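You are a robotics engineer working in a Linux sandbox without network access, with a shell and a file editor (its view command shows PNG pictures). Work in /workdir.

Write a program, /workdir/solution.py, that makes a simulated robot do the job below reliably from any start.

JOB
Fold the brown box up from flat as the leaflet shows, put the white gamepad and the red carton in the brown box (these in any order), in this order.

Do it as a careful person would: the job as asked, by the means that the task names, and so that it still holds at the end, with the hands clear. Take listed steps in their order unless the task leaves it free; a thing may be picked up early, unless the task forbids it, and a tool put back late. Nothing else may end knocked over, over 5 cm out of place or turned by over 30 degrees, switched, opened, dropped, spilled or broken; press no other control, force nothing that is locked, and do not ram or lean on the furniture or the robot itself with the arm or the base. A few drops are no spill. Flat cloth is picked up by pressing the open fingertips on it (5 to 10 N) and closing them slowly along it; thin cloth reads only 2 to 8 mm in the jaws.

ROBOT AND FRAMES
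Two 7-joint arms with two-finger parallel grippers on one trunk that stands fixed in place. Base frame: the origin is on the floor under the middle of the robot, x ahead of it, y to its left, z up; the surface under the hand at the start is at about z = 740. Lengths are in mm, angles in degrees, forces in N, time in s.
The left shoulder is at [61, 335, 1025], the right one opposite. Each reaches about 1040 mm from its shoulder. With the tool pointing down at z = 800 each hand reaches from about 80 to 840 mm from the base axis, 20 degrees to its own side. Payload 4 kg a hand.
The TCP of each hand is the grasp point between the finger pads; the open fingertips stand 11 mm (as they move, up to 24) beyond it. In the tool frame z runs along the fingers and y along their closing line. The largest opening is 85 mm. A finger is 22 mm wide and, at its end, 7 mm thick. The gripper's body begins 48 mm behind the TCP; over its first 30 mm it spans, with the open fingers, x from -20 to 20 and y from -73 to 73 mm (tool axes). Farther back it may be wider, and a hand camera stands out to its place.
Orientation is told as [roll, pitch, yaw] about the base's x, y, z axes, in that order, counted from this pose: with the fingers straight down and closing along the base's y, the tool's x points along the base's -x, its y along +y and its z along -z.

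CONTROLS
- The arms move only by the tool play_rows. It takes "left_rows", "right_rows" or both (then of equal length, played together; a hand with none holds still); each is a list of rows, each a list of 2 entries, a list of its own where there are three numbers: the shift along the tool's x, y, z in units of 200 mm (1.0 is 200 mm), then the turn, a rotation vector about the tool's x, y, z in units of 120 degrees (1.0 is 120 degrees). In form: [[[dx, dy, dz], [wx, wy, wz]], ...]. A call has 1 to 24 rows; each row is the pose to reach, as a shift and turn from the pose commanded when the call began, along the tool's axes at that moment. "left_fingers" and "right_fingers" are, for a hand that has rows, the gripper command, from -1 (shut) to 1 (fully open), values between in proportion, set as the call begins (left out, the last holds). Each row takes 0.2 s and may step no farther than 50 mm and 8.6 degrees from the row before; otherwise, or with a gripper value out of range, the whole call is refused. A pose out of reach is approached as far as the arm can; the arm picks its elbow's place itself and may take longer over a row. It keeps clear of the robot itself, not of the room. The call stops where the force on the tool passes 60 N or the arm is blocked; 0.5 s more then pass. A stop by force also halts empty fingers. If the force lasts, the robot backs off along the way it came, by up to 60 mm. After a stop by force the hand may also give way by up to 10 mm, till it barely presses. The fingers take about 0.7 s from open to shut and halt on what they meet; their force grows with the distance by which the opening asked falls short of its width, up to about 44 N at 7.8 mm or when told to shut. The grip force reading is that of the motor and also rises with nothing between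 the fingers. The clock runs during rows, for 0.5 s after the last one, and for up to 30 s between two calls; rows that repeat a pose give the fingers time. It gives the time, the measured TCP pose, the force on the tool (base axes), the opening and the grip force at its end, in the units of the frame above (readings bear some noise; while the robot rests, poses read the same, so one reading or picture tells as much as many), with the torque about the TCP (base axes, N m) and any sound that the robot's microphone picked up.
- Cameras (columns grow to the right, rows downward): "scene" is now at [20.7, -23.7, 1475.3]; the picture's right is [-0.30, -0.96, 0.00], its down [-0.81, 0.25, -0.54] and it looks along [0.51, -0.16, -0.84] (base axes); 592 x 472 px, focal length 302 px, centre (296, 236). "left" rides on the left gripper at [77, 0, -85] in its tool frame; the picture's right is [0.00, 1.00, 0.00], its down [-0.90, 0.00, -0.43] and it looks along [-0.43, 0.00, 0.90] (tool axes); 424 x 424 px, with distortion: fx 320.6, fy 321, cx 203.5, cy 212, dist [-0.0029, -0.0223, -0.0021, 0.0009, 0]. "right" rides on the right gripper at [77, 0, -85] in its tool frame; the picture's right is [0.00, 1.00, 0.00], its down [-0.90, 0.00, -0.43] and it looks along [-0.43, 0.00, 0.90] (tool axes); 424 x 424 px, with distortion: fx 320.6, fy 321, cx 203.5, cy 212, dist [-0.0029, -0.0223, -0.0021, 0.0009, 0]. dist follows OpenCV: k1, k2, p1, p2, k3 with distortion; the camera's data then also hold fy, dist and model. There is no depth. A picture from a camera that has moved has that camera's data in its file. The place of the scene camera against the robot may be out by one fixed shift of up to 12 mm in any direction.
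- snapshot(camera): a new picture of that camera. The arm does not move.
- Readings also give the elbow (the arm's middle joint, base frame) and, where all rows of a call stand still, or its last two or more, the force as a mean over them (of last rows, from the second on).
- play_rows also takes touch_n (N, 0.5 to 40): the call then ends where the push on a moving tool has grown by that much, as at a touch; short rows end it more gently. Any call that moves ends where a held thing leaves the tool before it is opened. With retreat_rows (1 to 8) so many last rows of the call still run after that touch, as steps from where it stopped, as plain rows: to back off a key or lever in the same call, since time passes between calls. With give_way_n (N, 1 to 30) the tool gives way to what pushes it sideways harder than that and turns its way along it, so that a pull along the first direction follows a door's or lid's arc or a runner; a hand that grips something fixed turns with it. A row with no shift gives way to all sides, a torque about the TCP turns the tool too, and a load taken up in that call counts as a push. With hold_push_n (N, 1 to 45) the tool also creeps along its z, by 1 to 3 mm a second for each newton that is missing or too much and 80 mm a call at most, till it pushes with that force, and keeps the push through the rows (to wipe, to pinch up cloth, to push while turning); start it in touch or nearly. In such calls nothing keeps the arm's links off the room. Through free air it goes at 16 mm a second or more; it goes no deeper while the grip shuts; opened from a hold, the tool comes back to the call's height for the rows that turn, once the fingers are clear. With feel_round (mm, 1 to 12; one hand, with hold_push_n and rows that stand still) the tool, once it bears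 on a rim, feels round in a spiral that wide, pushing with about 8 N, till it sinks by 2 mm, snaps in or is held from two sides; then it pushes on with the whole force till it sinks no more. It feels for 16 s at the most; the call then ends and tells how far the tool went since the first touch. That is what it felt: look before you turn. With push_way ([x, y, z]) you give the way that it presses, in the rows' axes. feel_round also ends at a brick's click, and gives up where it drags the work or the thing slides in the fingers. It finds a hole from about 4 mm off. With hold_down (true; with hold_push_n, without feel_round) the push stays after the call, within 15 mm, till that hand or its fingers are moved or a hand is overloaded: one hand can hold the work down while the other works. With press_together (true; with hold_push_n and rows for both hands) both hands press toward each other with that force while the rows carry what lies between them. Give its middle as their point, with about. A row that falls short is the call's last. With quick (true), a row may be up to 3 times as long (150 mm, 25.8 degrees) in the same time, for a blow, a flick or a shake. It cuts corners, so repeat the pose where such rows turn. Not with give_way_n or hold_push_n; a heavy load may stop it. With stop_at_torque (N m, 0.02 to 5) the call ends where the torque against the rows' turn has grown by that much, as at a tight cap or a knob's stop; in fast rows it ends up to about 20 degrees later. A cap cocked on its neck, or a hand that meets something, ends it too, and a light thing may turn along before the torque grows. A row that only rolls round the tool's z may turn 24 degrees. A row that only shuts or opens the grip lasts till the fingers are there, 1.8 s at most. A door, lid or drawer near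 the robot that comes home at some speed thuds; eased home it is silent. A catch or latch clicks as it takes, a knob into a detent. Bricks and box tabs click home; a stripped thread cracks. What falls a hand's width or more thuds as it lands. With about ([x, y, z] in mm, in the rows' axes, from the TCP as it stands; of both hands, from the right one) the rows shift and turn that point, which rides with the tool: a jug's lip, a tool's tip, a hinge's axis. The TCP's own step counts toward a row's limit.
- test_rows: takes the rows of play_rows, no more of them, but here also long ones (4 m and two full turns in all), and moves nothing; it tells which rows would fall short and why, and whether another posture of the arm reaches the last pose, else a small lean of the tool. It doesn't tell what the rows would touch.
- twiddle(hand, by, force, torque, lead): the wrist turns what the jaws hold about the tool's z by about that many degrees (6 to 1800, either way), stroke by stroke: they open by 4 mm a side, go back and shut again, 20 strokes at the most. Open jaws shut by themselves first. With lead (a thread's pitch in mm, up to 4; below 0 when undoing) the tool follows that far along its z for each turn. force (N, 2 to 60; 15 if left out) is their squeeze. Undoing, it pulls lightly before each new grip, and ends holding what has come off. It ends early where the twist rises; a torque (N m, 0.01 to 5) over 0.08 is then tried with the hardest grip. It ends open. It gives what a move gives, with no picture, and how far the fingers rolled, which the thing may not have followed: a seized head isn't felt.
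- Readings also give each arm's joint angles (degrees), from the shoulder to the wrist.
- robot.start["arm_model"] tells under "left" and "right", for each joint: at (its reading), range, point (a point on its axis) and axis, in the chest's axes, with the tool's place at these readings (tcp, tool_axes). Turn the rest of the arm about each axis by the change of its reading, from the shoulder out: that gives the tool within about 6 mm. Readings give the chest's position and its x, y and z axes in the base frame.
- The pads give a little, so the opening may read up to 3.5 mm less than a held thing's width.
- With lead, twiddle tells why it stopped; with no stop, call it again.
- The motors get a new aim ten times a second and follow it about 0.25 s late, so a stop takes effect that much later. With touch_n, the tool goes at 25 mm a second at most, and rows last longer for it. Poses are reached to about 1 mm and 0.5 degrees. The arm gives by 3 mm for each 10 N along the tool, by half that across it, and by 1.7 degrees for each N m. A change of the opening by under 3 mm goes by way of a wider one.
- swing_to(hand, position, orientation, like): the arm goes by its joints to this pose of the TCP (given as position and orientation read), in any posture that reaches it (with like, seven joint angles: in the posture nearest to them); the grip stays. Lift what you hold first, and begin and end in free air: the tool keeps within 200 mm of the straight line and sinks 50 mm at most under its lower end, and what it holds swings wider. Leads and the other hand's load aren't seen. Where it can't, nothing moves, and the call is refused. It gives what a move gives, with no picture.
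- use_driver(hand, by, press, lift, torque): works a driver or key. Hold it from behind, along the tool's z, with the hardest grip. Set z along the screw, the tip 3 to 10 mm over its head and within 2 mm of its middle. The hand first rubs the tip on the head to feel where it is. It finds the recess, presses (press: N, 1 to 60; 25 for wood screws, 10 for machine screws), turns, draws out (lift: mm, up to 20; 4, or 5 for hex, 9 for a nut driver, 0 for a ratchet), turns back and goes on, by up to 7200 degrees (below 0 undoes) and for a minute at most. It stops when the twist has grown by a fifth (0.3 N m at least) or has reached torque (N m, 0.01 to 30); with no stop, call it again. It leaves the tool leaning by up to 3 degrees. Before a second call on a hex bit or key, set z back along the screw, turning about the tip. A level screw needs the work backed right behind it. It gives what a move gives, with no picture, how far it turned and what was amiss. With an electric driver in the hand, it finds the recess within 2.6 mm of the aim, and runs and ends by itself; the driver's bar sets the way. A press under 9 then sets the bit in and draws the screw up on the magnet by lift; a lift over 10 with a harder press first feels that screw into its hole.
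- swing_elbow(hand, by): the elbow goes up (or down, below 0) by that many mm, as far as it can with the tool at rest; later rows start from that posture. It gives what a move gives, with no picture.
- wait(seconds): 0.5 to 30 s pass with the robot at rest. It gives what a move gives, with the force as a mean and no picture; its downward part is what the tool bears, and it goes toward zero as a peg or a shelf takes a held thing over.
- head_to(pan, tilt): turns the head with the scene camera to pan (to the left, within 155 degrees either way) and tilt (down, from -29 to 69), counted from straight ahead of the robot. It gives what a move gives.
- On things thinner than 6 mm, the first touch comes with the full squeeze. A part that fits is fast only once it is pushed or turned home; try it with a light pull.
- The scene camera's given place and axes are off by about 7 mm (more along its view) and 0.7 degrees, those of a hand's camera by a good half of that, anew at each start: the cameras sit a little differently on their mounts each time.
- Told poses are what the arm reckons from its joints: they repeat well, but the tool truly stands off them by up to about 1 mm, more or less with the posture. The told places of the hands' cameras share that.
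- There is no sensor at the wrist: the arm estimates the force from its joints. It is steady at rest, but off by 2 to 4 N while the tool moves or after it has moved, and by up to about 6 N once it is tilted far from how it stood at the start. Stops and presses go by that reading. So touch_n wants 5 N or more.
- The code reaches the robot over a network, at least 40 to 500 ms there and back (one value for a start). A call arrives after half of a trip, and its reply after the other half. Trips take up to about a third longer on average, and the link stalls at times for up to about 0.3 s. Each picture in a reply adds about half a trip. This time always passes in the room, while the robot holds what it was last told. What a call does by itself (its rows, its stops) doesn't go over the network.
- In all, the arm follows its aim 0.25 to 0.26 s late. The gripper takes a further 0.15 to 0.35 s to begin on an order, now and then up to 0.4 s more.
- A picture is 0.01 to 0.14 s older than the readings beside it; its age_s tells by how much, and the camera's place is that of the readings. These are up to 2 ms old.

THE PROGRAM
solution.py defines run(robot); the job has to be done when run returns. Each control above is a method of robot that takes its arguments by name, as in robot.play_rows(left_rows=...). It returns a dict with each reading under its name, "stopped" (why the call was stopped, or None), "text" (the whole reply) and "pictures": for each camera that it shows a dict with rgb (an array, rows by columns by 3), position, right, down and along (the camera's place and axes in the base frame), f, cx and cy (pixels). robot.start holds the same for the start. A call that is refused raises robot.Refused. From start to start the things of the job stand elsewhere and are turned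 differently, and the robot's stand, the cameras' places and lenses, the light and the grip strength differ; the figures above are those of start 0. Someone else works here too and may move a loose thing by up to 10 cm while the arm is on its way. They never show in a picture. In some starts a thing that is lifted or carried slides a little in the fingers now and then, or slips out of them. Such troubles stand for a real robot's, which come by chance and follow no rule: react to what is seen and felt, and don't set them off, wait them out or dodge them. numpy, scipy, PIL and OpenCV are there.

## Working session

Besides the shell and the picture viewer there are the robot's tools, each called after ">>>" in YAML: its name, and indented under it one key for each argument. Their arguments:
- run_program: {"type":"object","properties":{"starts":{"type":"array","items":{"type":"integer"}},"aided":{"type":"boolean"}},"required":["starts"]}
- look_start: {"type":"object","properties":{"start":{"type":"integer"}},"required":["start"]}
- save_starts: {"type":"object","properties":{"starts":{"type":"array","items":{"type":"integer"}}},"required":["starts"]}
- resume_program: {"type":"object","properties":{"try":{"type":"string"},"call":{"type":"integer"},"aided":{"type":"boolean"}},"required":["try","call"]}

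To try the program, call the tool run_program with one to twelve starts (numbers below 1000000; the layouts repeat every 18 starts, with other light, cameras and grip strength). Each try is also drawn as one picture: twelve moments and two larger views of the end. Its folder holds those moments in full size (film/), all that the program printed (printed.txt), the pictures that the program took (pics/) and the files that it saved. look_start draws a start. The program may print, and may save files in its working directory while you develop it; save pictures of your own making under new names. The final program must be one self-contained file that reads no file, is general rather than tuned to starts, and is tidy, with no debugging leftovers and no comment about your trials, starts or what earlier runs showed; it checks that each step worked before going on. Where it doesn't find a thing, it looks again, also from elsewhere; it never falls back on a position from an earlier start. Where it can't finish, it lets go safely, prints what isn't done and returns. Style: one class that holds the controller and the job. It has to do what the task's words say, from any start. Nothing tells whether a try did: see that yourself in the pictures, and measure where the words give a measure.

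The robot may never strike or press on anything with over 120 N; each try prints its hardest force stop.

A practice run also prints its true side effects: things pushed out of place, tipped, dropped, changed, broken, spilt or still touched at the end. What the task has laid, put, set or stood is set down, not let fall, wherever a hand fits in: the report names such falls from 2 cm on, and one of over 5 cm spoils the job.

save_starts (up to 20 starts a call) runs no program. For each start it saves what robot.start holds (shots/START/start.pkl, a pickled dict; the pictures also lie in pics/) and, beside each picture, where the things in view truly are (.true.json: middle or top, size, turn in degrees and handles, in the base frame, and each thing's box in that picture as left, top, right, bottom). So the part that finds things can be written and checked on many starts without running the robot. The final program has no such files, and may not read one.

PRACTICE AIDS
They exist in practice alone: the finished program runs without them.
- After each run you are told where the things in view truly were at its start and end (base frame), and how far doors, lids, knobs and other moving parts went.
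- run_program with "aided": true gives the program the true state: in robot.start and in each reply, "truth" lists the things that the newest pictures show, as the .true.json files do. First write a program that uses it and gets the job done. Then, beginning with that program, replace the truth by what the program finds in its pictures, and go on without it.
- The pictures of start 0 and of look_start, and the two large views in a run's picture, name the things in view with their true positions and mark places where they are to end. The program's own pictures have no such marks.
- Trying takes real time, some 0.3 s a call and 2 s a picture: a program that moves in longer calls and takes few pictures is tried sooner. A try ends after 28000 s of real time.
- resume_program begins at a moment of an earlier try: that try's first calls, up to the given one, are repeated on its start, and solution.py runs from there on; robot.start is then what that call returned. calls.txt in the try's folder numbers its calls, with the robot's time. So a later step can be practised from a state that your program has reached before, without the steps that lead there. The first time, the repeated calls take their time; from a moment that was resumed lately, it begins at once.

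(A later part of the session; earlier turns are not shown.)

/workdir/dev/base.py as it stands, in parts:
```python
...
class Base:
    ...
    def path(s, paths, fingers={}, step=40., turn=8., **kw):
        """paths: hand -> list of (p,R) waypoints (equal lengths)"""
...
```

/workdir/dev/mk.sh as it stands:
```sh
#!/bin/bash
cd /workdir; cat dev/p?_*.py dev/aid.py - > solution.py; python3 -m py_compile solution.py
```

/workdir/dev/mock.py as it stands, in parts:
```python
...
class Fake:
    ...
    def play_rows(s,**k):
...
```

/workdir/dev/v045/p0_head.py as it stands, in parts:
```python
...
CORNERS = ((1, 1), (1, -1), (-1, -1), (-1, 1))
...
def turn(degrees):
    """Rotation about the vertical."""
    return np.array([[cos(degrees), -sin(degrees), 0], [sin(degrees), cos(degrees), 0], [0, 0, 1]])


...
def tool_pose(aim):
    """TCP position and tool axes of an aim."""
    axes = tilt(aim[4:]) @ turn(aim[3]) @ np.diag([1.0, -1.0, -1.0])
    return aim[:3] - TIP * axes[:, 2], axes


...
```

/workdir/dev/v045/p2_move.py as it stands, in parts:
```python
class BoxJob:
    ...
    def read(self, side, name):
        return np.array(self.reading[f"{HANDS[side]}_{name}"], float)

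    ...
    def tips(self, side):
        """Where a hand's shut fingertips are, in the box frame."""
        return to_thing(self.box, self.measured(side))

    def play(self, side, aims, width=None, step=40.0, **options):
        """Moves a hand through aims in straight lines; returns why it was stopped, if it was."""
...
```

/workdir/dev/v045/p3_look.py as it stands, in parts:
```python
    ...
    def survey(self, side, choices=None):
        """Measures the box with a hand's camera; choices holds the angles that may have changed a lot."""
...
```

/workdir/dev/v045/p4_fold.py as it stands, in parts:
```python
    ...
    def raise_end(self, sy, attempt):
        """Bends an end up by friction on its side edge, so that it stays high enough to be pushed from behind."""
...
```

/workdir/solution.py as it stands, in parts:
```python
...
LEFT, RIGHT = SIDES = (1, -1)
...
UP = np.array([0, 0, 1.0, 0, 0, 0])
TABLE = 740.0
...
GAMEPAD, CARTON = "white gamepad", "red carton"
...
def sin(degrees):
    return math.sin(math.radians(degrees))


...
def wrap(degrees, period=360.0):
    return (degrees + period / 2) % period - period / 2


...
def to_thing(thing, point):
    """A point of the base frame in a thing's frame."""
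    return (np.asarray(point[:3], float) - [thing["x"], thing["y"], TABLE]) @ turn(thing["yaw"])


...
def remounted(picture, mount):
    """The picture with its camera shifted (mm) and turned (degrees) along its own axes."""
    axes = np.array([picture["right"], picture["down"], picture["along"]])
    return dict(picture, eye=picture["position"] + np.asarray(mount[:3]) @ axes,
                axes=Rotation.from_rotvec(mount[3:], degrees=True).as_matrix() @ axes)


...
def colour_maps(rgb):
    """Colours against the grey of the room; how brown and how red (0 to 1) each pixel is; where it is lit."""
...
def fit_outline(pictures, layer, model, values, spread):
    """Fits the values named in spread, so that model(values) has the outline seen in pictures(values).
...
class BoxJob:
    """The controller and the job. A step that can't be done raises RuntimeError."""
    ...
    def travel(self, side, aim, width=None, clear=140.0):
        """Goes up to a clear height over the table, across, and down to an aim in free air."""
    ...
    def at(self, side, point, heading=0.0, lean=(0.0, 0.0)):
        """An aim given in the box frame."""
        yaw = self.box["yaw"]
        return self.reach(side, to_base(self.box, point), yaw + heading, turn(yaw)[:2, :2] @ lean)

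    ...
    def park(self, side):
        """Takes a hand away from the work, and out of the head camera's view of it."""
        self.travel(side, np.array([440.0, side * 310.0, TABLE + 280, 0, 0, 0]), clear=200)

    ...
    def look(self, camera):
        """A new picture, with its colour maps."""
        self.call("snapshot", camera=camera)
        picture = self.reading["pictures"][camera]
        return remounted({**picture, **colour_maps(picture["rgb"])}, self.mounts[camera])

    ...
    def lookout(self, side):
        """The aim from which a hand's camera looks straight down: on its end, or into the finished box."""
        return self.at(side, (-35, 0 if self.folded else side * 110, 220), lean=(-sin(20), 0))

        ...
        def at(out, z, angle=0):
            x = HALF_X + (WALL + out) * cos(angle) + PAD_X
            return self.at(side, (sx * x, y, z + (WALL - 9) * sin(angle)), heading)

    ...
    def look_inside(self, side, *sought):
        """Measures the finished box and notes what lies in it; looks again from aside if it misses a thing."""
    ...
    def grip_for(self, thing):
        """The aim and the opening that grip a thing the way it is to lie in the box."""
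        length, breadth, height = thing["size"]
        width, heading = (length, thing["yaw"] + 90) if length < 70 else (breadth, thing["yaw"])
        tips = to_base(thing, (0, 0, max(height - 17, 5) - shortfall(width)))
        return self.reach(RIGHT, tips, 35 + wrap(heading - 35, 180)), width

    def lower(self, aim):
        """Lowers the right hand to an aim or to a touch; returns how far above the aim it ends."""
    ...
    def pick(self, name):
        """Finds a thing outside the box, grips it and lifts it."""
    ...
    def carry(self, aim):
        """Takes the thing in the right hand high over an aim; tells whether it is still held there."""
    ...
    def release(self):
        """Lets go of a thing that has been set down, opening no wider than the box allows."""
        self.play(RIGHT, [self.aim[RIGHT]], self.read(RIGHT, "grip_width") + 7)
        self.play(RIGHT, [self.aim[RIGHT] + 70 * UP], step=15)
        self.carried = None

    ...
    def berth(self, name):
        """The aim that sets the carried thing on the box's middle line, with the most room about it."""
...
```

View /tmp/m.png

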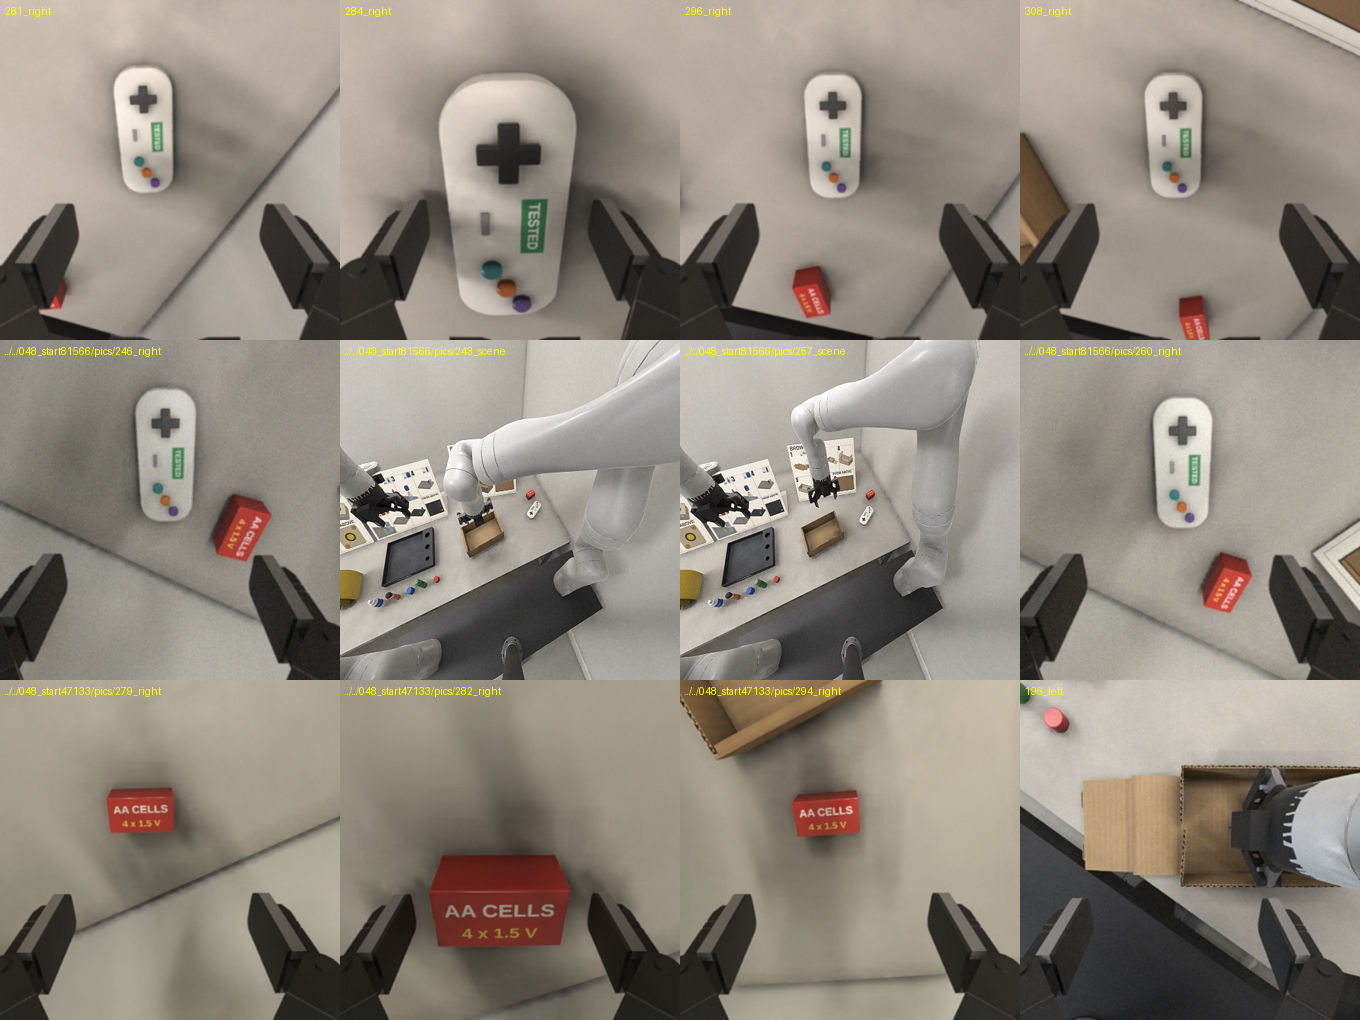

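>>> resume_program:
  try: "048_start547123"
  call: 166

```text
start 547123: the program ran to its end; ended at 450 s after 0 calls; force stops 1, the hardest at 60 N; side effects: return box is still touched; picture: runs/049_start547123/film.png
truly, at the start (base frame, mm): brown box middle [355.0, -5.0, 741.0], turned -54.0 degrees; white gamepad middle [533.0, -343.0, 752.0], turned -149.0 degrees; brown box inside top [358.0, -2.0, 743.0], turned -54.0 degrees; red carton middle [288.0, -321.0, 755.0], turned -147.0 degrees; brown box back wall middle [434.0, 53.0, 741.0], turned to 0.0 degrees (shut 90.0, open 0.0); brown box right back ear middle [512.0, -57.0, 741.0], turned to 0.0 degrees (shut 90.0, open 0.0); brown box right inner wall middle [477.0, -174.0, 741.0], turned to 0.0 degrees (shut 90.0, open 0.0); brown box right wall top middle [457.0, -146.0, 741.0], turned to 0.0 degrees (shut 90.0, open 0.0); brown box left back ear middle [354.0, 161.0, 741.0], turned to 0.0 degrees (shut 90.0, open 0.0); brown box right front ear middle [355.0, -171.0, 741.0], turned to 0.0 degrees (shut 90.0, open 0.0); brown box right outer wall middle [437.0, -118.0, 741.0], turned to 0.0 degrees (shut 90.0, open 0.0); card box leaflet middle [755.0, -128.0, 873.0], turned -88.0 degrees; brown box left outer wall middle [273.0, 109.0, 741.0], turned to 0.0 degrees (shut 90.0, open 0.0); brown box left wall top middle [252.0, 137.0, 741.0], turned to 0.0 degrees (shut 90.0, open 0.0); brown box front wall middle [275.0, -62.0, 741.0], turned to 0.0 degrees (shut 90.0, open 0.0); black tray middle [470.0, 425.0, 754.0], turned -90.0 degrees
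truly, at the end (base frame, mm): brown box middle [353.0, -7.0, 741.0], turned -53.0 degrees; white gamepad middle [533.0, -343.0, 752.0], turned -149.0 degrees; brown box inside top [357.0, -4.0, 743.0], turned -53.0 degrees; red carton middle [288.0, -321.0, 755.0], turned -147.0 degrees; brown box front wall middle [300.0, -47.0, 773.0], turned to 88.3 degrees (shut 90.0, open 0.0); brown box back wall middle [407.0, 33.0, 773.0], turned to 90.0 degrees (shut 90.0, open 0.0); brown box left inner wall middle [228.0, 161.0, 741.0], turned to 0.1 degrees (shut 90.0, open 0.0); brown box left front ear middle [262.0, 53.0, 773.0], turned to 93.6 degrees (shut 90.0, open 0.0); brown box left wall top middle [248.0, 133.0, 741.0], turned to -0.1 degrees (shut 90.0, open 0.0); brown box left back ear middle [320.0, 99.0, 772.0], turned to 89.9 degrees (shut 90.0, open 0.0); red tube cap middle [305.0, 291.0, 750.0], turned 90.0 degrees; brown box left outer wall middle [269.0, 105.0, 741.0], turned to 0.0 degrees (shut 90.0, open 0.0); brown box right inner wall middle [414.0, -88.0, 773.0], turned to 86.1 degrees (shut 90.0, open 0.0); brown box right outer wall middle [419.0, -93.0, 773.0], turned to 89.6 degrees (shut 90.0, open 0.0); brown box right wall top middle [417.0, -91.0, 804.0], turned to 93.3 degrees (shut 90.0, open 0.0); brown box right back ear middle [446.0, -69.0, 772.0], turned to 89.6 degrees (shut 90.0, open 0.0)
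truly, parts that move: brown box back wall turns from 90 (shut) to 0 (open) degrees: 0 at the start, 0 to 150.8 on the way, 90 at the end; brown box right back ear turns from 90 (shut) to 0 (open) degrees: 0 at the start, -43.7 to 158.4 on the way, 89.6 at the end; brown box right inner wall turns from 90 (shut) to 0 (open) degrees: 0 at the start, 0 to 111.2 on the way, 86.1 at the end; brown box right wall top turns from 90 (shut) to 0 (open) degrees: 0 at the start, 0 to 99 on the way, 93.3 at the end; brown box left back ear turns from 90 (shut) to 0 (open) degrees: 0 at the start, -43.7 to 157.7 on the way, 89.9 at the end; brown box right front ear turns from 90 (shut) to 0 (open) degrees: 0 at the start, -32.3 to 161 on the way, 89.6 at the end; brown box right outer wall turns from 90 (shut) to 0 (open) degrees: 0 at the start, 0 to 90.4 on the way, 89.6 at the end; brown box left outer wall turns from 90 (shut) to 0 (open) degrees: 0 at the start, 0 to 0.1 on the way, 0 at the end
time_s: 450.1
left_position: [287.2, 205.6, 764.2]
left_orientation: [2.4, 0.4, 36.3]
left_contact_force: [-0.2, -1.5, 1.3]
left_wrist_torque: [0.41, -0.09, 0.05]
left_grip_width: 0.0
left_grip_force: 23.5
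left_joint angles: [32.6, 31.4, 4.5, 139.2, -8.2, 11.9, 123.0]
left_elbow: [247.9, 216.0, 1383.9]
right_position: [336.4, 13.7, 768.5]
right_orientation: [-0.3, -13.2, 126.5]
right_contact_force: [0.1, -3.2, 7.0]
right_wrist_torque: [-0.06, 0.02, -0.18]
right_grip_width: 0.0
right_grip_force: 26.8
right_joint angles: [45.1, 40.5, 4.7, 110.4, -32.0, 31.7, -67.3]
right_elbow: [256.9, -139.9, 1343.9]
left joints allow a turn about the tool's z of: [140.0, -360.0]
chest position: [-0.1, 0.1, 1024.8]
chest axes: [[1.0, 0.0, 0.0001], [0.0, 1.0, 0.0], [-0.0001, 0.0, 1.0]]
head pan, tilt: [-4.9, 54.9]
stops so far: 1, the hardest at 60 N
stopped in row 8 (right hand): the force on the tool pas
```

```bash
cd /workdir && cp dev/v045/solution.py solution.py && wc -l solution.py
```

```text
1039 solution.py
```

```bash
cd /workdir && ls dev | tr '\n' ' '; cat dev/aid.py; cat > dev/exp_hold.py <<'E'
import numpy as np
from scipy.spatial.transform import Rotation
def run(robot):
    s=robot.start
    def show(tag,r): print(tag, round(r["time_s"],1), r["right_contact_force"], r["right_position"][2], (r["stopped"] or "")[:60])
    show("start",s)
    axes=Rotation.from_euler("xyz",s["right_orientation"],degrees=True).as_matrix()@np.diag([-1.,1,-1])
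    Z=[[0,0,0],[0,0,0]]
    f=float(np.clip(s["right_contact_force"][2],15,40))
    r=robot.play_rows(right_rows=[Z,Z],hold_push_n=f,hold_down=True,push_way=(-axes[2]).tolist()); show("hold",r)
    out=[]
    for i in range(40):
        r=robot.play_rows(left_rows=[Z]); out.append(round(r["right_contact_force"][2]))
        if r["stopped"]: break
    print(out); show("end",r)
E
cp dev/exp_hold.py solution.py
```

```text
aid.py base.py ed.py ends.py exp.py kin.py lk.py mk.sh mock.py mont.py old p0_head.py p1_vision.py p2_move.py p3_look.py p4_fold.py p5_items.py pin.py rect.py run_final.py run_fold.py sh.sh sum.sh t1.py v029 v030 v039 v043 v044 v045 x1.py x2.py x3.py x4.py 
import pickle, traceback, sys
np.set_printoptions(precision=1, suppress=True, linewidth=200)
class Dev(BoxJob):
    n=0
    def tr(self, r):
        T=self.__dict__.setdefault('T',{})
        for t in r.get('truth',[]): T[t['name']]=t
        b=T.get('brown box')
        if not b: return None,{}
        box=np.array([*b['centre'][:2],b['yaw']%180-90]); A={}
        for n,t in T.items():
            if 'now' in t and 'brown' in n:
                l=turn(-box[2])@(np.array(t['pivot'])-[box[0],box[1],0]); sx=int(np.sign(l[0])); sy=int(np.sign(l[1]))
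                k=self.__dict__.setdefault('K',{}).setdefault(n,('wall',sx) if n.endswith(('front wall','back wall')) else ('ear',sx,sy) if 'ear' in n else ('end',sy) if 'outer' in n else ('top',sy) if 'top' in n else ('in',sy))
                A[k]=t['now']
        return box,A
    def fmt(self,A):
        g=lambda *k: round(A.get(k,0))
        if not A: return ''
        e=lambda s: f"{g('rise',s)} {g('roll',s)}" if ('rise',s) in A else f"{g('end',s)} {g('top',s)} {g('in',s)}"
        return f"F{g('wall',1)} N{g('wall',-1)} L[{g('ear',1,1)} {g('ear',-1,1)}|{e(1)}] R[{g('ear',1,-1)} {g('ear',-1,-1)}|{e(-1)}]".replace('|0 0 0]',']').replace('|0 0]',']').replace(' L[0 0]','').replace(' R[0 0]','')
    def err(self,box):
        if box is None or 'x' not in self.box: return ''
        return np.r_[to_thing(self.box,[box[0],box[1],740])[:2],wrap(box[2]-self.box['yaw'],180)]
    def log(self,side,tag):
        r=self.reading; box,A=self.tr(r)
        ex=['!'+l[:110] for l in r['text'].split('\n') if not l.startswith(('left','right','chest','head','time_s','stops so','hardest')) and 'changed by as' not in l]
        m=self.measured(side); has='x' in self.box; B=turn(-self.box['yaw']) if has else np.eye(3)
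        print(f"{r['time_s']:.0f} {tag} {HANDS[side][0]}",self.tips(side) if has else m[:3],f"e{np.linalg.norm((m-self.aim[side])[:3]):.1f} F{B@self.read(side,'contact_force')} w{self.read(side,'grip_width')} q3 {self.read(side,'joint angles')[2]:.0f} q7 {self.read(side,'joint angles')[6]:.0f} el{self.read(side,'elbow')[1]:.0f}",self.fmt(A),self.err(box),*ex)
    def play(self,side,*a,**k):
        r=super().play(side,*a,**k); st=[f.name for f in traceback.extract_stack(limit=4)]; self.side=side
        self.log(side,st[2] if st[2] not in('travel','settle') else st[2]+':'+st[1]); return r
    def swing(self,side,aim):
        r=super().swing(side,aim); st=[f.name for f in traceback.extract_stack(limit=4)]
        self.log(side,'swing:'+st[1]); return r
    def call(self,c,**k):
        assert self.reading['time_s']<self.robot.start['time_s']+950
        try: r=super().call(c,**k)
        except self.robot.Refused as x: print('  REFUSED',c,str(x)[:300]); raise
        if c=='swing_to':
            d=np.array(self.reading[k['hand']+'_joint angles'])-k['like']
            if abs(d).max()>5: print('  POSTURE',np.array(k['like']),d)
        return r
    def look(self,cam):
        self.call('snapshot',camera=cam); r=self.reading; picture=r['pictures'][cam]
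        self.n+=1; self.last=box,A=self.tr(r)
        pickle.dump(dict(cam=cam,pic=picture,box=box,angles=A,T=self.T,prior=dict(self.box),mount=self.mounts[cam],t=self.reading['time_s'],by=[f.name for f in traceback.extract_stack(limit=5)]),open(f'look_{self.n:02d}.pkl','wb'))
        return remounted({**picture, **colour_maps(picture["rgb"])}, self.mounts[cam])
    def survey(self,side,choices=None):
        super().survey(side,choices); box,A=self.last
        print('  LOOK',self.n,HANDS[side][0],f"t{self.reading['time_s']:.0f} s{self.box['score']:.2f}",self.err(box),'est',self.fmt(self.box),'true' if A else '',self.fmt(A))
    def find_blank(self):
        super().find_blank(); print('  CALIB',self.err(self.last[0]),self.mounts['left'],self.mounts['right'])
    def grip_for(self,thing):
        n=GAMEPAD if thing['size'][0]>100 else CARTON; t=self.T.get(n)
        print('  ITEM',self.n,n,np.array([thing[k] for k in('x','y','yaw')]),f"s{thing['score']:.2f}",t and (t['centre'],t['yaw'],t['tilt']))
        return super().grip_for(thing)
    def insist(self,step,*part):
        def logged(*a):
            ok=step(*a); print('STEP',step.__name__,a,ok,f"t{self.reading['time_s']:.0f}"); return ok
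        logged.__name__=step.__name__
        super().insist(logged,*part)
```

>>> resume_program:
  try: "048_start547123"
  call: 159

```text
start 547123: the program ran to its end; ended at 466 s after 41 calls; force stops 0; side effects: return box is still touched; picture: runs/050_start547123/film.png
truly, at the start (base frame, mm): brown box middle [355.0, -5.0, 741.0], turned -54.0 degrees; white gamepad middle [533.0, -343.0, 752.0], turned -149.0 degrees; brown box inside top [358.0, -2.0, 743.0], turned -54.0 degrees; red carton middle [288.0, -321.0, 755.0], turned -147.0 degrees; brown box back wall middle [434.0, 53.0, 741.0], turned to 0.0 degrees (shut 90.0, open 0.0); brown box right back ear middle [512.0, -57.0, 741.0], turned to 0.0 degrees (shut 90.0, open 0.0); brown box right inner wall middle [477.0, -174.0, 741.0], turned to 0.0 degrees (shut 90.0, open 0.0); brown box right wall top middle [457.0, -146.0, 741.0], turned to 0.0 degrees (shut 90.0, open 0.0); brown box left back ear middle [354.0, 161.0, 741.0], turned to 0.0 degrees (shut 90.0, open 0.0); brown box right front ear middle [355.0, -171.0, 741.0], turned to 0.0 degrees (shut 90.0, open 0.0); brown box right outer wall middle [437.0, -118.0, 741.0], turned to 0.0 degrees (shut 90.0, open 0.0); card box leaflet middle [755.0, -128.0, 873.0], turned -88.0 degrees; brown box left outer wall middle [273.0, 109.0, 741.0], turned to 0.0 degrees (shut 90.0, open 0.0); brown box left wall top middle [252.0, 137.0, 741.0], turned to 0.0 degrees (shut 90.0, open 0.0); brown box front wall middle [275.0, -62.0, 741.0], turned to 0.0 degrees (shut 90.0, open 0.0); black tray middle [470.0, 425.0, 754.0], turned -90.0 degrees
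truly, at the end (base frame, mm): brown box middle [354.0, -6.0, 741.0], turned -54.0 degrees; white gamepad middle [533.0, -343.0, 752.0], turned -149.0 degrees; brown box inside top [357.0, -4.0, 743.0], turned -54.0 degrees; red carton middle [288.0, -321.0, 755.0], turned -147.0 degrees; brown box front wall middle [299.0, -46.0, 773.0], turned to 88.3 degrees (shut 90.0, open 0.0); brown box back wall middle [408.0, 33.0, 773.0], turned to 90.0 degrees (shut 90.0, open 0.0); brown box left front ear middle [263.0, 55.0, 773.0], turned to 93.6 degrees (shut 90.0, open 0.0); brown box left back ear middle [322.0, 100.0, 772.0], turned to 89.9 degrees (shut 90.0, open 0.0); brown box left outer wall middle [271.0, 107.0, 742.0], turned to 0.1 degrees (shut 90.0, open 0.0); brown box right inner wall middle [413.0, -88.0, 773.0], turned to 86.1 degrees (shut 90.0, open 0.0); brown box right outer wall middle [418.0, -94.0, 773.0], turned to 89.6 degrees (shut 90.0, open 0.0); brown box right wall top middle [416.0, -91.0, 804.0], turned to 93.3 degrees (shut 90.0, open 0.0); brown box right back ear middle [445.0, -69.0, 772.0], turned to 89.6 degrees (shut 90.0, open 0.0); brown box left wall top middle [251.0, 135.0, 742.0], turned to 0.1 degrees (shut 90.0, open 0.0); brown box left inner wall middle [231.0, 163.0, 742.0], turned to -0.0 degrees (shut 90.0, open 0.0); red tube cap middle [305.0, 291.0, 750.0], turned 90.0 degrees
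truly, parts that move: brown box back wall turns from 90 (shut) to 0 (open) degrees: 0 at the start, 0 to 150.8 on the way, 90 at the end; brown box right back ear turns from 90 (shut) to 0 (open) degrees: 0 at the start, -43.7 to 158.4 on the way, 89.6 at the end; brown box right inner wall turns from 90 (shut) to 0 (open) degrees: 0 at the start, 0 to 111.2 on the way, 86.1 at the end; brown box right wall top turns from 90 (shut) to 0 (open) degrees: 0 at the start, 0 to 99 on the way, 93.3 at the end; brown box left back ear turns from 90 (shut) to 0 (open) degrees: 0 at the start, -43.7 to 157.7 on the way, 89.9 at the end; brown box right front ear turns from 90 (shut) to 0 (open) degrees: 0 at the start, -32.3 to 161 on the way, 89.6 at the end; brown box right outer wall turns from 90 (shut) to 0 (open) degrees: 0 at the start, 0 to 90.4 on the way, 89.6 at the end; brown box left outer wall turns from 90 (shut) to 0 (open) degrees: 0 at the start, 0 to 0.1 on the way, 0.1 at the end
start 427.2 [-4.3, -5.2, 40.0] 767.6 
hold 428.3 [-4.5, -5.1, 39.6] 767.6 
[40, 39, 40, 40, 40, 39, 40, 39, 40, 40, 40, 40, 40, 40, 40, 40, 40, 40, 40, 40, 40, 40, 40, 40, 40, 40, 40, 40, 40, 40, 40, 40, 40, 40, 40, 40, 40, 40, 40, 40]
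end 465.5 [-4.2, -4.1, 39.8] 767.9
```

```bash
cd /workdir && cp dev/v045/solution.py solution.py
```

```text
(no output)
```

```bash
cd /workdir && cat > dev/exp_hold2.py <<'E'

class X(BoxJob):
    def call(self,c,**k):
        r=super().call(c,**k); B=turn(-self.box['yaw'])
        print(f"{self.reading['time_s']:.1f}",c[:4],'R',self.tips(-1),B@self.read(-1,'contact_force'),'L',self.tips(1),B@self.read(1,'contact_force'),(r or '')[:70])
        return r
def run(robot):
    e=X(robot)
    e.box.update({'x':354,'y':-6,'yaw':36.3,('wall',1):89,('wall',-1):88,('rise',-1):90,('roll',-1):180,**{('ear',a,b):91 for a,b in CORNERS}})
    side=-1; e.holder=side
    down=(-tool_pose(e.aim[side])[1][2]).tolist()
    e.play(side,[e.aim[side]]*2,hold_push_n=40.0,hold_down=True,push_way=down)
    e.stance=(-1,0,35,1)
    e.survey(1)
    print(e.raise_end(1,0))
E
dev/mk.sh < dev/exp_hold2.py
```

```text
(no output)
```

>>> resume_program:
  try: "048_start547123"
  call: 159

```text
start 547123: the program ran to its end; ended at 475 s after 12 calls; force stops 0; side effects: return box is still touched; picture: runs/051_start547123/film.png
truly, at the start (base frame, mm): brown box middle [355.0, -5.0, 741.0], turned -54.0 degrees; white gamepad middle [533.0, -343.0, 752.0], turned -149.0 degrees; brown box inside top [358.0, -2.0, 743.0], turned -54.0 degrees; red carton middle [288.0, -321.0, 755.0], turned -147.0 degrees; brown box back wall middle [434.0, 53.0, 741.0], turned to 0.0 degrees (shut 90.0, open 0.0); brown box right back ear middle [512.0, -57.0, 741.0], turned to 0.0 degrees (shut 90.0, open 0.0); brown box right inner wall middle [477.0, -174.0, 741.0], turned to 0.0 degrees (shut 90.0, open 0.0); brown box right wall top middle [457.0, -146.0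, 741.0], turned to 0.0 degrees (shut 90.0, open 0.0); brown box left back ear middle [354.0, 161.0, 741.0], turned to 0.0 degrees (shut 90.0, open 0.0); brown box right front ear middle [355.0, -171.0, 741.0], turned to 0.0 degrees (shut 90.0, open 0.0); brown box right outer wall middle [437.0, -118.0, 741.0], turned to 0.0 degrees (shut 90.0, open 0.0); card box leaflet middle [755.0, -128.0, 873.0], turned -88.0 degrees; brown box left outer wall middle [273.0, 109.0, 741.0], turned to 0.0 degrees (shut 90.0, open 0.0); brown box left wall top middle [252.0, 137.0, 741.0], turned to 0.0 degrees (shut 90.0, open 0.0); brown box front wall middle [275.0, -62.0, 741.0], turned to 0.0 degrees (shut 90.0, open 0.0); black tray middle [470.0, 425.0, 754.0], turned -90.0 degrees
truly, at the end (base frame, mm): brown box middle [354.0, -6.0, 741.0], turned -54.0 degrees; white gamepad middle [533.0, -343.0, 752.0], turned -149.0 degrees; brown box inside top [357.0, -3.0, 743.0], turned -54.0 degrees; red carton middle [288.0, -321.0, 755.0], turned -147.0 degrees; brown box front wall middle [299.0, -46.0, 773.0], turned to 88.3 degrees (shut 90.0, open 0.0); brown box back wall middle [408.0, 33.0, 773.0], turned to 90.0 degrees (shut 90.0, open 0.0); brown box left front ear middle [263.0, 55.0, 773.0], turned to 93.6 degrees (shut 90.0, open 0.0); brown box left back ear middle [322.0, 101.0, 772.0], turned to 89.9 degrees (shut 90.0, open 0.0); brown box left outer wall middle [272.0, 107.0, 741.0], turned to 0.0 degrees (shut 90.0, open 0.0); brown box left wall top middle [251.0, 136.0, 742.0], turned to 0.0 degrees (shut 90.0, open 0.0); brown box left inner wall middle [231.0, 163.0, 742.0], turned to -0.0 degrees (shut 90.0, open 0.0); red tube cap middle [305.0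, 291.0, 750.0], turned 90.0 degrees; swab tube middle [305.0, 354.0, 780.0], turned -90.0 degrees; black tray middle [470.0, 425.0, 754.0], turned -90.0 degrees; blue spray cap middle [305.0, 417.0, 753.0], turned 90.0 degrees; card box leaflet middle [755.0, -128.0, 873.0], turned -88.0 degrees
truly, parts that move: brown box back wall turns from 90 (shut) to 0 (open) degrees: 0 at the start, 0 to 90 on the way, 90 at the end; brown box right back ear turns from 90 (shut) to 0 (open) degrees: 0 at the start, 0 to 89.6 on the way, 89.6 at the end; brown box right inner wall turns from 90 (shut) to 0 (open) degrees: 0 at the start, 0 to 86.1 on the way, 86.1 at the end; brown box right wall top turns from 90 (shut) to 0 (open) degrees: 0 at the start, 0 to 0 on the way, 0 at the end; brown box left back ear turns from 90 (shut) to 0 (open) degrees: 0 at the start, 0 to 90 on the way, 89.9 at the end; brown box right front ear turns from 90 (shut) to 0 (open) degrees: 0 at the start, 0 to 0 on the way, 0 at the end; brown box right outer wall turns from 90 (shut) to 0 (open) degrees: 0 at the start, 0 to 0 on the way, 0 at the end; brown box left outer wall turns from 90 (shut) to 0 (open) degrees: 0 at the start, 0 to 0.1 on the way, 0 at the end
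428.3 play R [-2.7 32.1  4. ] [-6.6 -1.4 39.6] L [-38.7 107.5 220.4] [-2.1 -1.5 -0.2] 
430.8 play R [-2.6 32.1  4. ] [-7.  -1.3 39.7] L [-35.4 109.7 219.6] [-2.6 -0.8 -0.6] 
430.8 snap R [-2.6 32.1  4. ] [-7.  -1.3 39.7] L [-35.4 109.7 219.6] [-2.6 -0.8 -0.6] 
433.2 play R [ 4.8 27.8  4. ] [-6.7 -1.8 39.3] L [-28.4 105.6 220. ] [-1.9 -0.7 -0.2] 
445.8 swin R [ 5.1 27.9  4. ] [-6.7 -1.2 40.5] L [ 79.9 207.7 140.5] [-2.3 -0.3  2.2] 
447.7 play R [ 5.3 27.9  4. ] [-6.8 -0.9 40.3] L [ 79.8 208.7  12.1] [-2.2 -0.5  1.1] 
450.0 play R [ 5.3 27.9  4. ] [-6.7 -0.6 41. ] L [ 73.5 207.7   2.5] [ 3.1 -2.   6.9] 
454.4 play R [ 5.5 28.   4.4] [-6.7 -0.6 39.8] L [ 68.5 186.9  59.2] [-1.1 -1.7 -1.3] 
460.1 play R [ 5.6 28.   4.4] [-5.8 -0.2 40.9] L [ 87.5 169.8  75.5] [-0.  -0.4  0.6] 
461.2 play R [ 5.7 27.9  4.4] [-5.8 -0.3 41.5] L [ 87.5 170.2 140.3] [-0.5 -2.4  0.6] 
474.5 swin R [ 6.  28.   4.4] [-6.5 -1.1 39.7] L [-34.7 109.3 220.3] [-3.1 -1.3 -0.1] 
474.5 snap R [ 6.  28.   4.4] [-6.5 -1.1 39.7] L [-34.7 109.3 220.3] [-3.1 -1.3 -0.1] 
False
```

```bash
cd /workdir && cp dev/v045/solution.py solution.py
```

```text
(no output)
```

```bash
cd /workdir && python3 - <<'E'
import json, numpy as np, glob
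from PIL import Image
import importlib.util
spec=importlib.util.spec_from_file_location('s','dev/v045/solution.py'); s=importlib.util.module_from_spec(spec); spec.loader.exec_module(s)
d='runs/048_start547123/pics/'
def load(k,m=np.zeros(6)):
    j=json.load(open(d+k+'.json')); j['rgb']=np.array(Image.open(d+k+'.png').convert('RGB'))
    for q in('position','right','down','along'): j[q]=np.array(j[q])
    return s.remounted({**j,**s.colour_maps(j['rgb'])},m)
views=[('left',load('010_left')),('left',load('012_left')),('right',load('016_right')),('right',load('019_right'))]
box={(p,x):0.0 for p in('wall','rise','roll') for x in s.SIDES}; box.update({('ear',a,b):0.0 for a,b in s.CORNERS}); box.update(x=355,y=-5,yaw=36)
spread={(h,k):2.5 if k<3 else .3 for h in('left','right') for k in range(6)}
fit=s.fit_outline(lambda g:[s.remounted(v,[g[h,k] for k in range(6)]) for h,v in views],'brown',s.box_panels,{**dict.fromkeys(spread,0.),**box},{**spread,'x':10,'y':10,'yaw':5})
M={h:[round(float(fit[h,k]),2) for k in range(6)] for h in('left','right')}
print(M,fit['score'],fit['x'],fit['y'],fit['yaw'])
t=open('dev/exp_hold2.py').read().replace("    side=-1;",f"    e.mounts.update({{h:np.array(v) for h,v in {M}.items()}})\n    side=-1;")
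open('dev/exp_hold2.py','w').write(t)
E
dev/mk.sh < dev/exp_hold2.py
```

```text
{'left': [1.09, -2.13, -11.42, 0.2, -0.31, 0.1], 'right': [-1.58, 7.43, 4.21, 0.3, 0.09, 0.05]} 0.9003067484662577 353.8218090297825 -6.894680641523678 36.04695503014488
```

>>> resume_program:
  try: "048_start547123"
  call: 159

```text
start 547123: the program ran to its end; ended at 475 s after 12 calls; force stops 0; side effects: return box is still touched; picture: runs/052_start547123/film.png
truly, at the start (base frame, mm): brown box middle [355.0, -5.0, 741.0], turned -54.0 degrees; white gamepad middle [533.0, -343.0, 752.0], turned -149.0 degrees; brown box inside top [358.0, -2.0, 743.0], turned -54.0 degrees; red carton middle [288.0, -321.0, 755.0], turned -147.0 degrees; brown box back wall middle [434.0, 53.0, 741.0], turned to 0.0 degrees (shut 90.0, open 0.0); brown box right back ear middle [512.0, -57.0, 741.0], turned to 0.0 degrees (shut 90.0, open 0.0); brown box right inner wall middle [477.0, -174.0, 741.0], turned to 0.0 degrees (shut 90.0, open 0.0); brown box right wall top middle [457.0, -146.0, 741.0], turned to 0.0 degrees (shut 90.0, open 0.0); brown box left back ear middle [354.0, 161.0, 741.0], turned to 0.0 degrees (shut 90.0, open 0.0); brown box right front ear middle [355.0, -171.0, 741.0], turned to 0.0 degrees (shut 90.0, open 0.0); brown box right outer wall middle [437.0, -118.0, 741.0], turned to 0.0 degrees (shut 90.0, open 0.0); card box leaflet middle [755.0, -128.0, 873.0], turned -88.0 degrees; brown box left outer wall middle [273.0, 109.0, 741.0], turned to 0.0 degrees (shut 90.0, open 0.0); brown box left wall top middle [252.0, 137.0, 741.0], turned to 0.0 degrees (shut 90.0, open 0.0); brown box front wall middle [275.0, -62.0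, 741.0], turned to 0.0 degrees (shut 90.0, open 0.0); black tray middle [470.0, 425.0, 754.0], turned -90.0 degrees
truly, at the end (base frame, mm): brown box middle [354.0, -6.0, 741.0], turned -53.0 degrees; white gamepad middle [533.0, -343.0, 752.0], turned -149.0 degrees; brown box inside top [357.0, -4.0, 743.0], turned -53.0 degrees; red carton middle [288.0, -321.0, 755.0], turned -147.0 degrees; brown box front wall middle [300.0, -47.0, 773.0], turned to 88.3 degrees (shut 90.0, open 0.0); brown box back wall middle [407.0, 34.0, 773.0], turned to 90.0 degrees (shut 90.0, open 0.0); brown box left front ear middle [262.0, 54.0, 773.0], turned to 93.6 degrees (shut 90.0, open 0.0); brown box left back ear middle [320.0, 100.0, 772.0], turned to 89.9 degrees (shut 90.0, open 0.0); brown box left outer wall middle [274.0, 101.0, 761.0], turned to 37.2 degrees (shut 90.0, open 0.0); brown box right inner wall middle [415.0, -87.0, 773.0], turned to 86.1 degrees (shut 90.0, open 0.0); brown box left wall top middle [257.0, 123.0, 782.0], turned to 1.2 degrees (shut 90.0, open 0.0); brown box right back ear middle [446.0, -68.0, 772.0], turned to 89.6 degrees (shut 90.0, open 0.0); brown box left inner wall middle [241.0, 144.0, 804.0], turned to 1.2 degrees (shut 90.0, open 0.0); red tube cap middle [305.0, 291.0, 750.0], turned 90.0 degrees; swab tube middle [305.0, 354.0, 780.0], turned -90.0 degrees; black tray middle [470.0, 425.0, 754.0], turned -90.0 degrees
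truly, parts that move: brown box back wall turns from 90 (shut) to 0 (open) degrees: 0 at the start, 0 to 90 on the way, 90 at the end; brown box right back ear turns from 90 (shut) to 0 (open) degrees: 0 at the start, 0 to 89.6 on the way, 89.6 at the end; brown box right inner wall turns from 90 (shut) to 0 (open) degrees: 0 at the start, 0 to 86.1 on the way, 86.1 at the end; brown box right wall top turns from 90 (shut) to 0 (open) degrees: 0 at the start, 0 to 0 on the way, 0 at the end; brown box left back ear turns from 90 (shut) to 0 (open) degrees: 0 at the start, 0 to 90 on the way, 89.9 at the end; brown box right front ear turns from 90 (shut) to 0 (open) degrees: 0 at the start, 0 to 0 on the way, 0 at the end; brown box right outer wall turns from 90 (shut) to 0 (open) degrees: 0 at the start, 0 to 0 on the way, 0 at the end; brown box left outer wall turns from 90 (shut) to 0 (open) degrees: 0 at the start, 0 to 37.2 on the way, 37.2 at the end
428.3 play R [-2.7 32.1  4. ] [-6.6 -1.4 39.6] L [-38.7 107.5 220.4] [-2.1 -1.5 -0.2] 
430.8 play R [-2.6 32.1  4. ] [-7.  -1.3 39.7] L [-35.4 109.7 219.6] [-2.6 -0.8 -0.6] 
430.8 snap R [-2.6 32.1  4. ] [-7.  -1.3 39.7] L [-35.4 109.7 219.6] [-2.6 -0.8 -0.6] 
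433.2 play R [ 1.  29.9  4. ] [-6.8 -1.8 39.3] L [-32.  107.8 220. ] [-2.  -0.8 -0.4] 
445.8 swin R [ 1.4 30.   4. ] [-6.6 -1.1 40.7] L [ 79.8 207.8 140.8] [-2.  -0.5  1.7] 
447.7 play R [ 1.5 30.   4. ] [-6.8 -0.8 40.2] L [ 80.1 208.4  12.4] [-2.4 -0.5  1.1] 
450.0 play R [ 1.3 30.   4. ] [-6.8  0.3 41.5] L [ 74.7 209.4   0.3] [ 8.5 -0.3 -0.1] 
454.4 play R [ 0.9 29.8  4. ] [-7.2 -0.3 40.4] L [ 73.3 188.7  58. ] [9.1 3.3 1.1] 
459.4 play R [ 1.1 29.9  4. ] [-6.4 -0.4 40.4] L [ 87.9 170.4  74.4] [-0.8  0.3  0.3] 
461.2 play R [ 1.1 29.9  4. ] [-6.9 -0.5 40.8] L [ 88.5 170.2 139.7] [ 0.1 -1.3  0.9] 
474.5 swin R [ 1.5 30.   4.2] [-6.7 -1.5 40. ] L [-34.6 110.1 219.9] [-2.9 -1.2 -0.2] 
474.5 snap R [ 1.5 30.   4.2] [-6.7 -1.5 40. ] L [-34.6 110.1 219.9] [-2.9 -1.2 -0.2] 
True
```

```bash
cd /workdir && cp dev/v045/solution.py solution.py
```

```text
(no output)
```

```bash
cd /workdir && cat > dev/mounts.py <<'E'
import json, numpy as np, glob, sys, os
from PIL import Image
import importlib.util
spec=importlib.util.spec_from_file_location('s','dev/v045/solution.py'); s=importlib.util.module_from_spec(spec); spec.loader.exec_module(s)
d=f'runs/{sys.argv[1]}/pics/'
def load(k,m=np.zeros(6)):
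    j=json.load(open(d+k+'.json')); j['rgb']=np.array(Image.open(d+k+'.png').convert('RGB'))
    for q in('position','right','down','along'): j[q]=np.array(j[q])
    return s.remounted({**j,**s.colour_maps(j['rgb'])},m)
ks=[os.path.basename(p)[:-4] for p in sorted(glob.glob(d+'*.png'))][4:8]
views=[(k[4:],load(k)) for k in ks]
box={(p,x):0.0 for p in('wall','rise','roll') for x in s.SIDES}; box.update({('ear',a,b):0.0 for a,b in s.CORNERS}); box.update(zip(('x','y','yaw'),map(float,sys.argv[2:5])))
spread={(h,k):2.5 if k<3 else .3 for h in('left','right') for k in range(6)}
fit=s.fit_outline(lambda g:[s.remounted(v,[g[h,k] for k in range(6)]) for h,v in views],'brown',s.box_panels,{**dict.fromkeys(spread,0.),**box},{**spread,'x':10,'y':10,'yaw':5})
print({h:[round(float(fit[h,k]),2) for k in range(6)] for h in('left','right')})
E
M=$(python3 dev/mounts.py 048_start58212 477 -23 -17); echo $M; grep -n head_to runs/048_start58212/calls.txt
cat > dev/exp_setup.py <<E

def setup(robot,cls=None):
    e=(cls or Dev)(robot)
    e.mounts.update({h:np.array(v) for h,v in $M.items()})
    e.box.update({'x':478,'y':-23,'yaw':-17,**{(p,s):v for s in SIDES for p,v in (('wall',88),('rise',90),('roll',180))},**{('ear',a,b):90 for a,b in CORNERS}})
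    e.folded=True
    return e
E
cat > dev/exp_drop.py <<'E'
def run(robot):
    out=sys.stdout; sys.stdout=open('log.txt','w',buffering=1)
    e=setup(robot); name=GAMEPAD
    try:
        e.look_inside(RIGHT)
        for x,y,dy in ((20,-155,15),(10,-135,-20),(-20,-118,25),(10,-92,10),(0,-70,-10),(0,-52,5),(-30,-140,45)):
            assert e.pick(name)
            b=e.berth(name); a=e.at(RIGHT,(x,y,b[2]-TABLE),b[3]-e.box['yaw']+dy)
            e.carry(a); e.play(RIGHT,[e.aim[RIGHT]]*3,85); e.carried=None
            e.travel(RIGHT,e.lookout(RIGHT)); e.look('right')
            e.travel(RIGHT,e.at(RIGHT,(x-35,y,220),lean=(-sin(20),0))); e.look('right'); e.park(RIGHT); e.look('scene')
            t=e.T[name]; B=e.T['brown box']; e.box.update(x=B['centre'][0],y=B['centre'][1],yaw=B['yaw']%180-90)
            print((x,y,dy),e.n,to_thing(e.box,t['centre']),wrap(t['yaw']-e.box['yaw'],180),t['tilt'],B['centre'],B['yaw'],file=out)
            g,w=BoxJob.grip_for(e,dict(x=t['centre'][0],y=t['centre'][1],yaw=t['yaw'],size=(125,52,t['centre'][2]-TABLE+10)))
            e.travel(RIGHT,g+70*UP,w+24); print('  short',e.lower(g),file=out); e.play(RIGHT,[e.aim[RIGHT]],w-12)
            print('  width',e.read(RIGHT,'grip_width'),file=out)
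            a=np.r_[470,-344,g[2:]]; e.carry(a); e.lower(a-4*UP); e.play(RIGHT,[e.aim[RIGHT]]*3,70); e.release()
            e.look_inside(RIGHT)
    except Exception: traceback.print_exc(file=out)
    print(e.T[name],file=out)
    sys.stdout=out
E
cat dev/exp_setup.py dev/exp_drop.py | dev/mk.sh
```

```text
{'left': [2.33, 0.53, 4.6, 0.59, -0.08, -0.14], 'right': [-0.19, 3.55, 17.29, 0.23, 0.22, -0.31]}
3:3 18.1 s head_to
203:203 522.1 s head_to
219:219 556.2 s head_to
```

>>> resume_program:
  try: "048_start58212"
  call: 201
  aided: true

```text
start 58212: the program ran to its end; ended at 615 s after 40 calls; force stops 0; side effects: return box left side is still touched; return pad was dropped, not set down; white gamepad was let fall 9 cm into its place; picture: runs/053_start58212/film.png
truly, at the start (base frame, mm): brown box middle [477.0, -23.0, 741.0], turned 73.0 degrees; white gamepad middle [464.0, -344.0, 752.0], turned 137.0 degrees; brown box inside top [473.0, -22.0, 743.0], turned 73.0 degrees; red carton middle [598.0, -240.0, 755.0], turned -177.0 degrees; brown box right outer wall middle [517.0, 111.0, 741.0], turned to 0.0 degrees (shut 90.0, open 0.0); brown box left inner wall middle [417.0, -223.0, 741.0], turned to 0.0 degrees (shut 90.0, open 0.0); brown box right wall top middle [527.0, 145.0, 741.0], turned to 0.0 degrees (shut 90.0, open 0.0); brown box right front ear middle [608.0, 79.0, 741.0], turned to 0.0 degrees (shut 90.0, open 0.0); brown box left front ear middle [531.0, -180.0, 741.0], turned to 0.0 degrees (shut 90.0, open 0.0); brown box left wall top middle [427.0, -190.0, 741.0], turned to 0.0 degrees (shut 90.0, open 0.0); brown box right inner wall middle [537.0, 178.0, 741.0], turned to 0.0 degrees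 (shut 90.0, open 0.0); brown box right back ear middle [423.0, 134.0, 741.0], turned to 0.0 degrees (shut 90.0, open 0.0); brown box front wall middle [571.0, -51.0, 741.0], turned to 0.0 degrees (shut 90.0, open 0.0); brown box left outer wall middle [437.0, -157.0, 741.0], turned to 0.0 degrees (shut 90.0, open 0.0); brown box back wall middle [383.0, 5.0, 741.0], turned to 0.0 degrees (shut 90.0, open 0.0); brown box left back ear middle [346.0, -124.0, 741.0], turned to 0.0 degrees (shut 90.0, open 0.0)
truly, at the end (base frame, mm): brown box middle [484.0, -19.0, 741.0], turned 67.0 degrees; white gamepad middle [454.0, -188.0, 752.0], turned 122.0 degrees; brown box inside top [481.0, -18.0, 743.0], turned 67.0 degrees; red carton middle [598.0, -240.0, 755.0], turned -177.0 degrees; brown box left front ear middle [479.0, -131.0, 773.0], turned to 89.6 degrees (shut 90.0, open 0.0); brown box left outer wall middle [442.0, -119.0, 773.0], turned to 89.6 degrees (shut 90.0, open 0.0); brown box left wall top middle [443.0, -116.0, 804.0], turned to 92.7 degrees (shut 90.0, open 0.0); brown box front wall middle [547.0, -46.0, 773.0], turned to 87.1 degrees (shut 90.0, open 0.0); brown box back wall middle [422.0, 7.0, 773.0], turned to 89.0 degrees (shut 90.0, open 0.0); brown box right inner wall middle [523.0, 74.0, 773.0], turned to 88.8 degrees (shut 90.0, open 0.0); brown box right front ear middle [560.0, 63.0, 773.0], turned to 89.6 degrees (shut 90.0, open 0.0); swab tube middle [405.0, 354.0, 780.0], turned -90.0 degrees; brown box right wall top middle [525.0, 78.0, 804.0], turned to 90.5 degrees (shut 90.0, open 0.0); brown box right outer wall middle [526.0, 81.0, 773.0], turned to 89.5 degrees (shut 90.0, open 0.0); brown box right back ear middle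 [491.0, 92.0, 772.0], turned to 89.6 degrees (shut 90.0, open 0.0); red tube cap middle [405.0, 291.0, 750.0], turned 90.0 degrees
truly, parts that move: brown box right outer wall turns from 90 (shut) to 0 (open) degrees: 0 at the start, 0 to 90.4 on the way, 89.5 at the end; brown box left inner wall turns from 90 (shut) to 0 (open) degrees: 0 at the start, -0.1 to 111 on the way, 86.6 at the end; brown box right wall top turns from 90 (shut) to 0 (open) degrees: 0 at the start, 0 to 99 on the way, 90.5 at the end; brown box right front ear turns from 90 (shut) to 0 (open) degrees: 0 at the start, -29.6 to 157.1 on the way, 89.6 at the end; brown box left front ear turns from 90 (shut) to 0 (open) degrees: 0 at the start, -29.6 to 158.6 on the way, 89.6 at the end; brown box left wall top turns from 90 (shut) to 0 (open) degrees: 0 at the start, 0 to 98.9 on the way, 92.7 at the end; brown box right inner wall turns from 90 (shut) to 0 (open) degrees: 0 at the start, 0 to 110.9 on the way, 88.8 at the end; brown box right back ear turns from 90 (shut) to 0 (open) degrees: 0 at the start, -37.4 to 161.3 on the way, 89.6 at the end
(20, -155, 15) 7 [  31.9 -165.9   12. ] -41.0 0 [478.0, -18.0, 741.0] 73.0
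  short 7.678495925746802
  width 43.2
Traceback (most recent call last):
  File "solution.py", line 1114, in run
    assert e.pick(name)
           ~~~~~~^^^^^^
AssertionError
{'name': 'white gamepad', 'centre': [454.0, -188.0, 752.0], 'size': [125.0, 52.0, 24.0], 'yaw': 122.0, 'tilt': 0, 'foot_top_z': [740.0, 764.0]}
```

```bash
cd /workdir && cp dev/v045/solution.py solution.py
```

```text
(no output)
```

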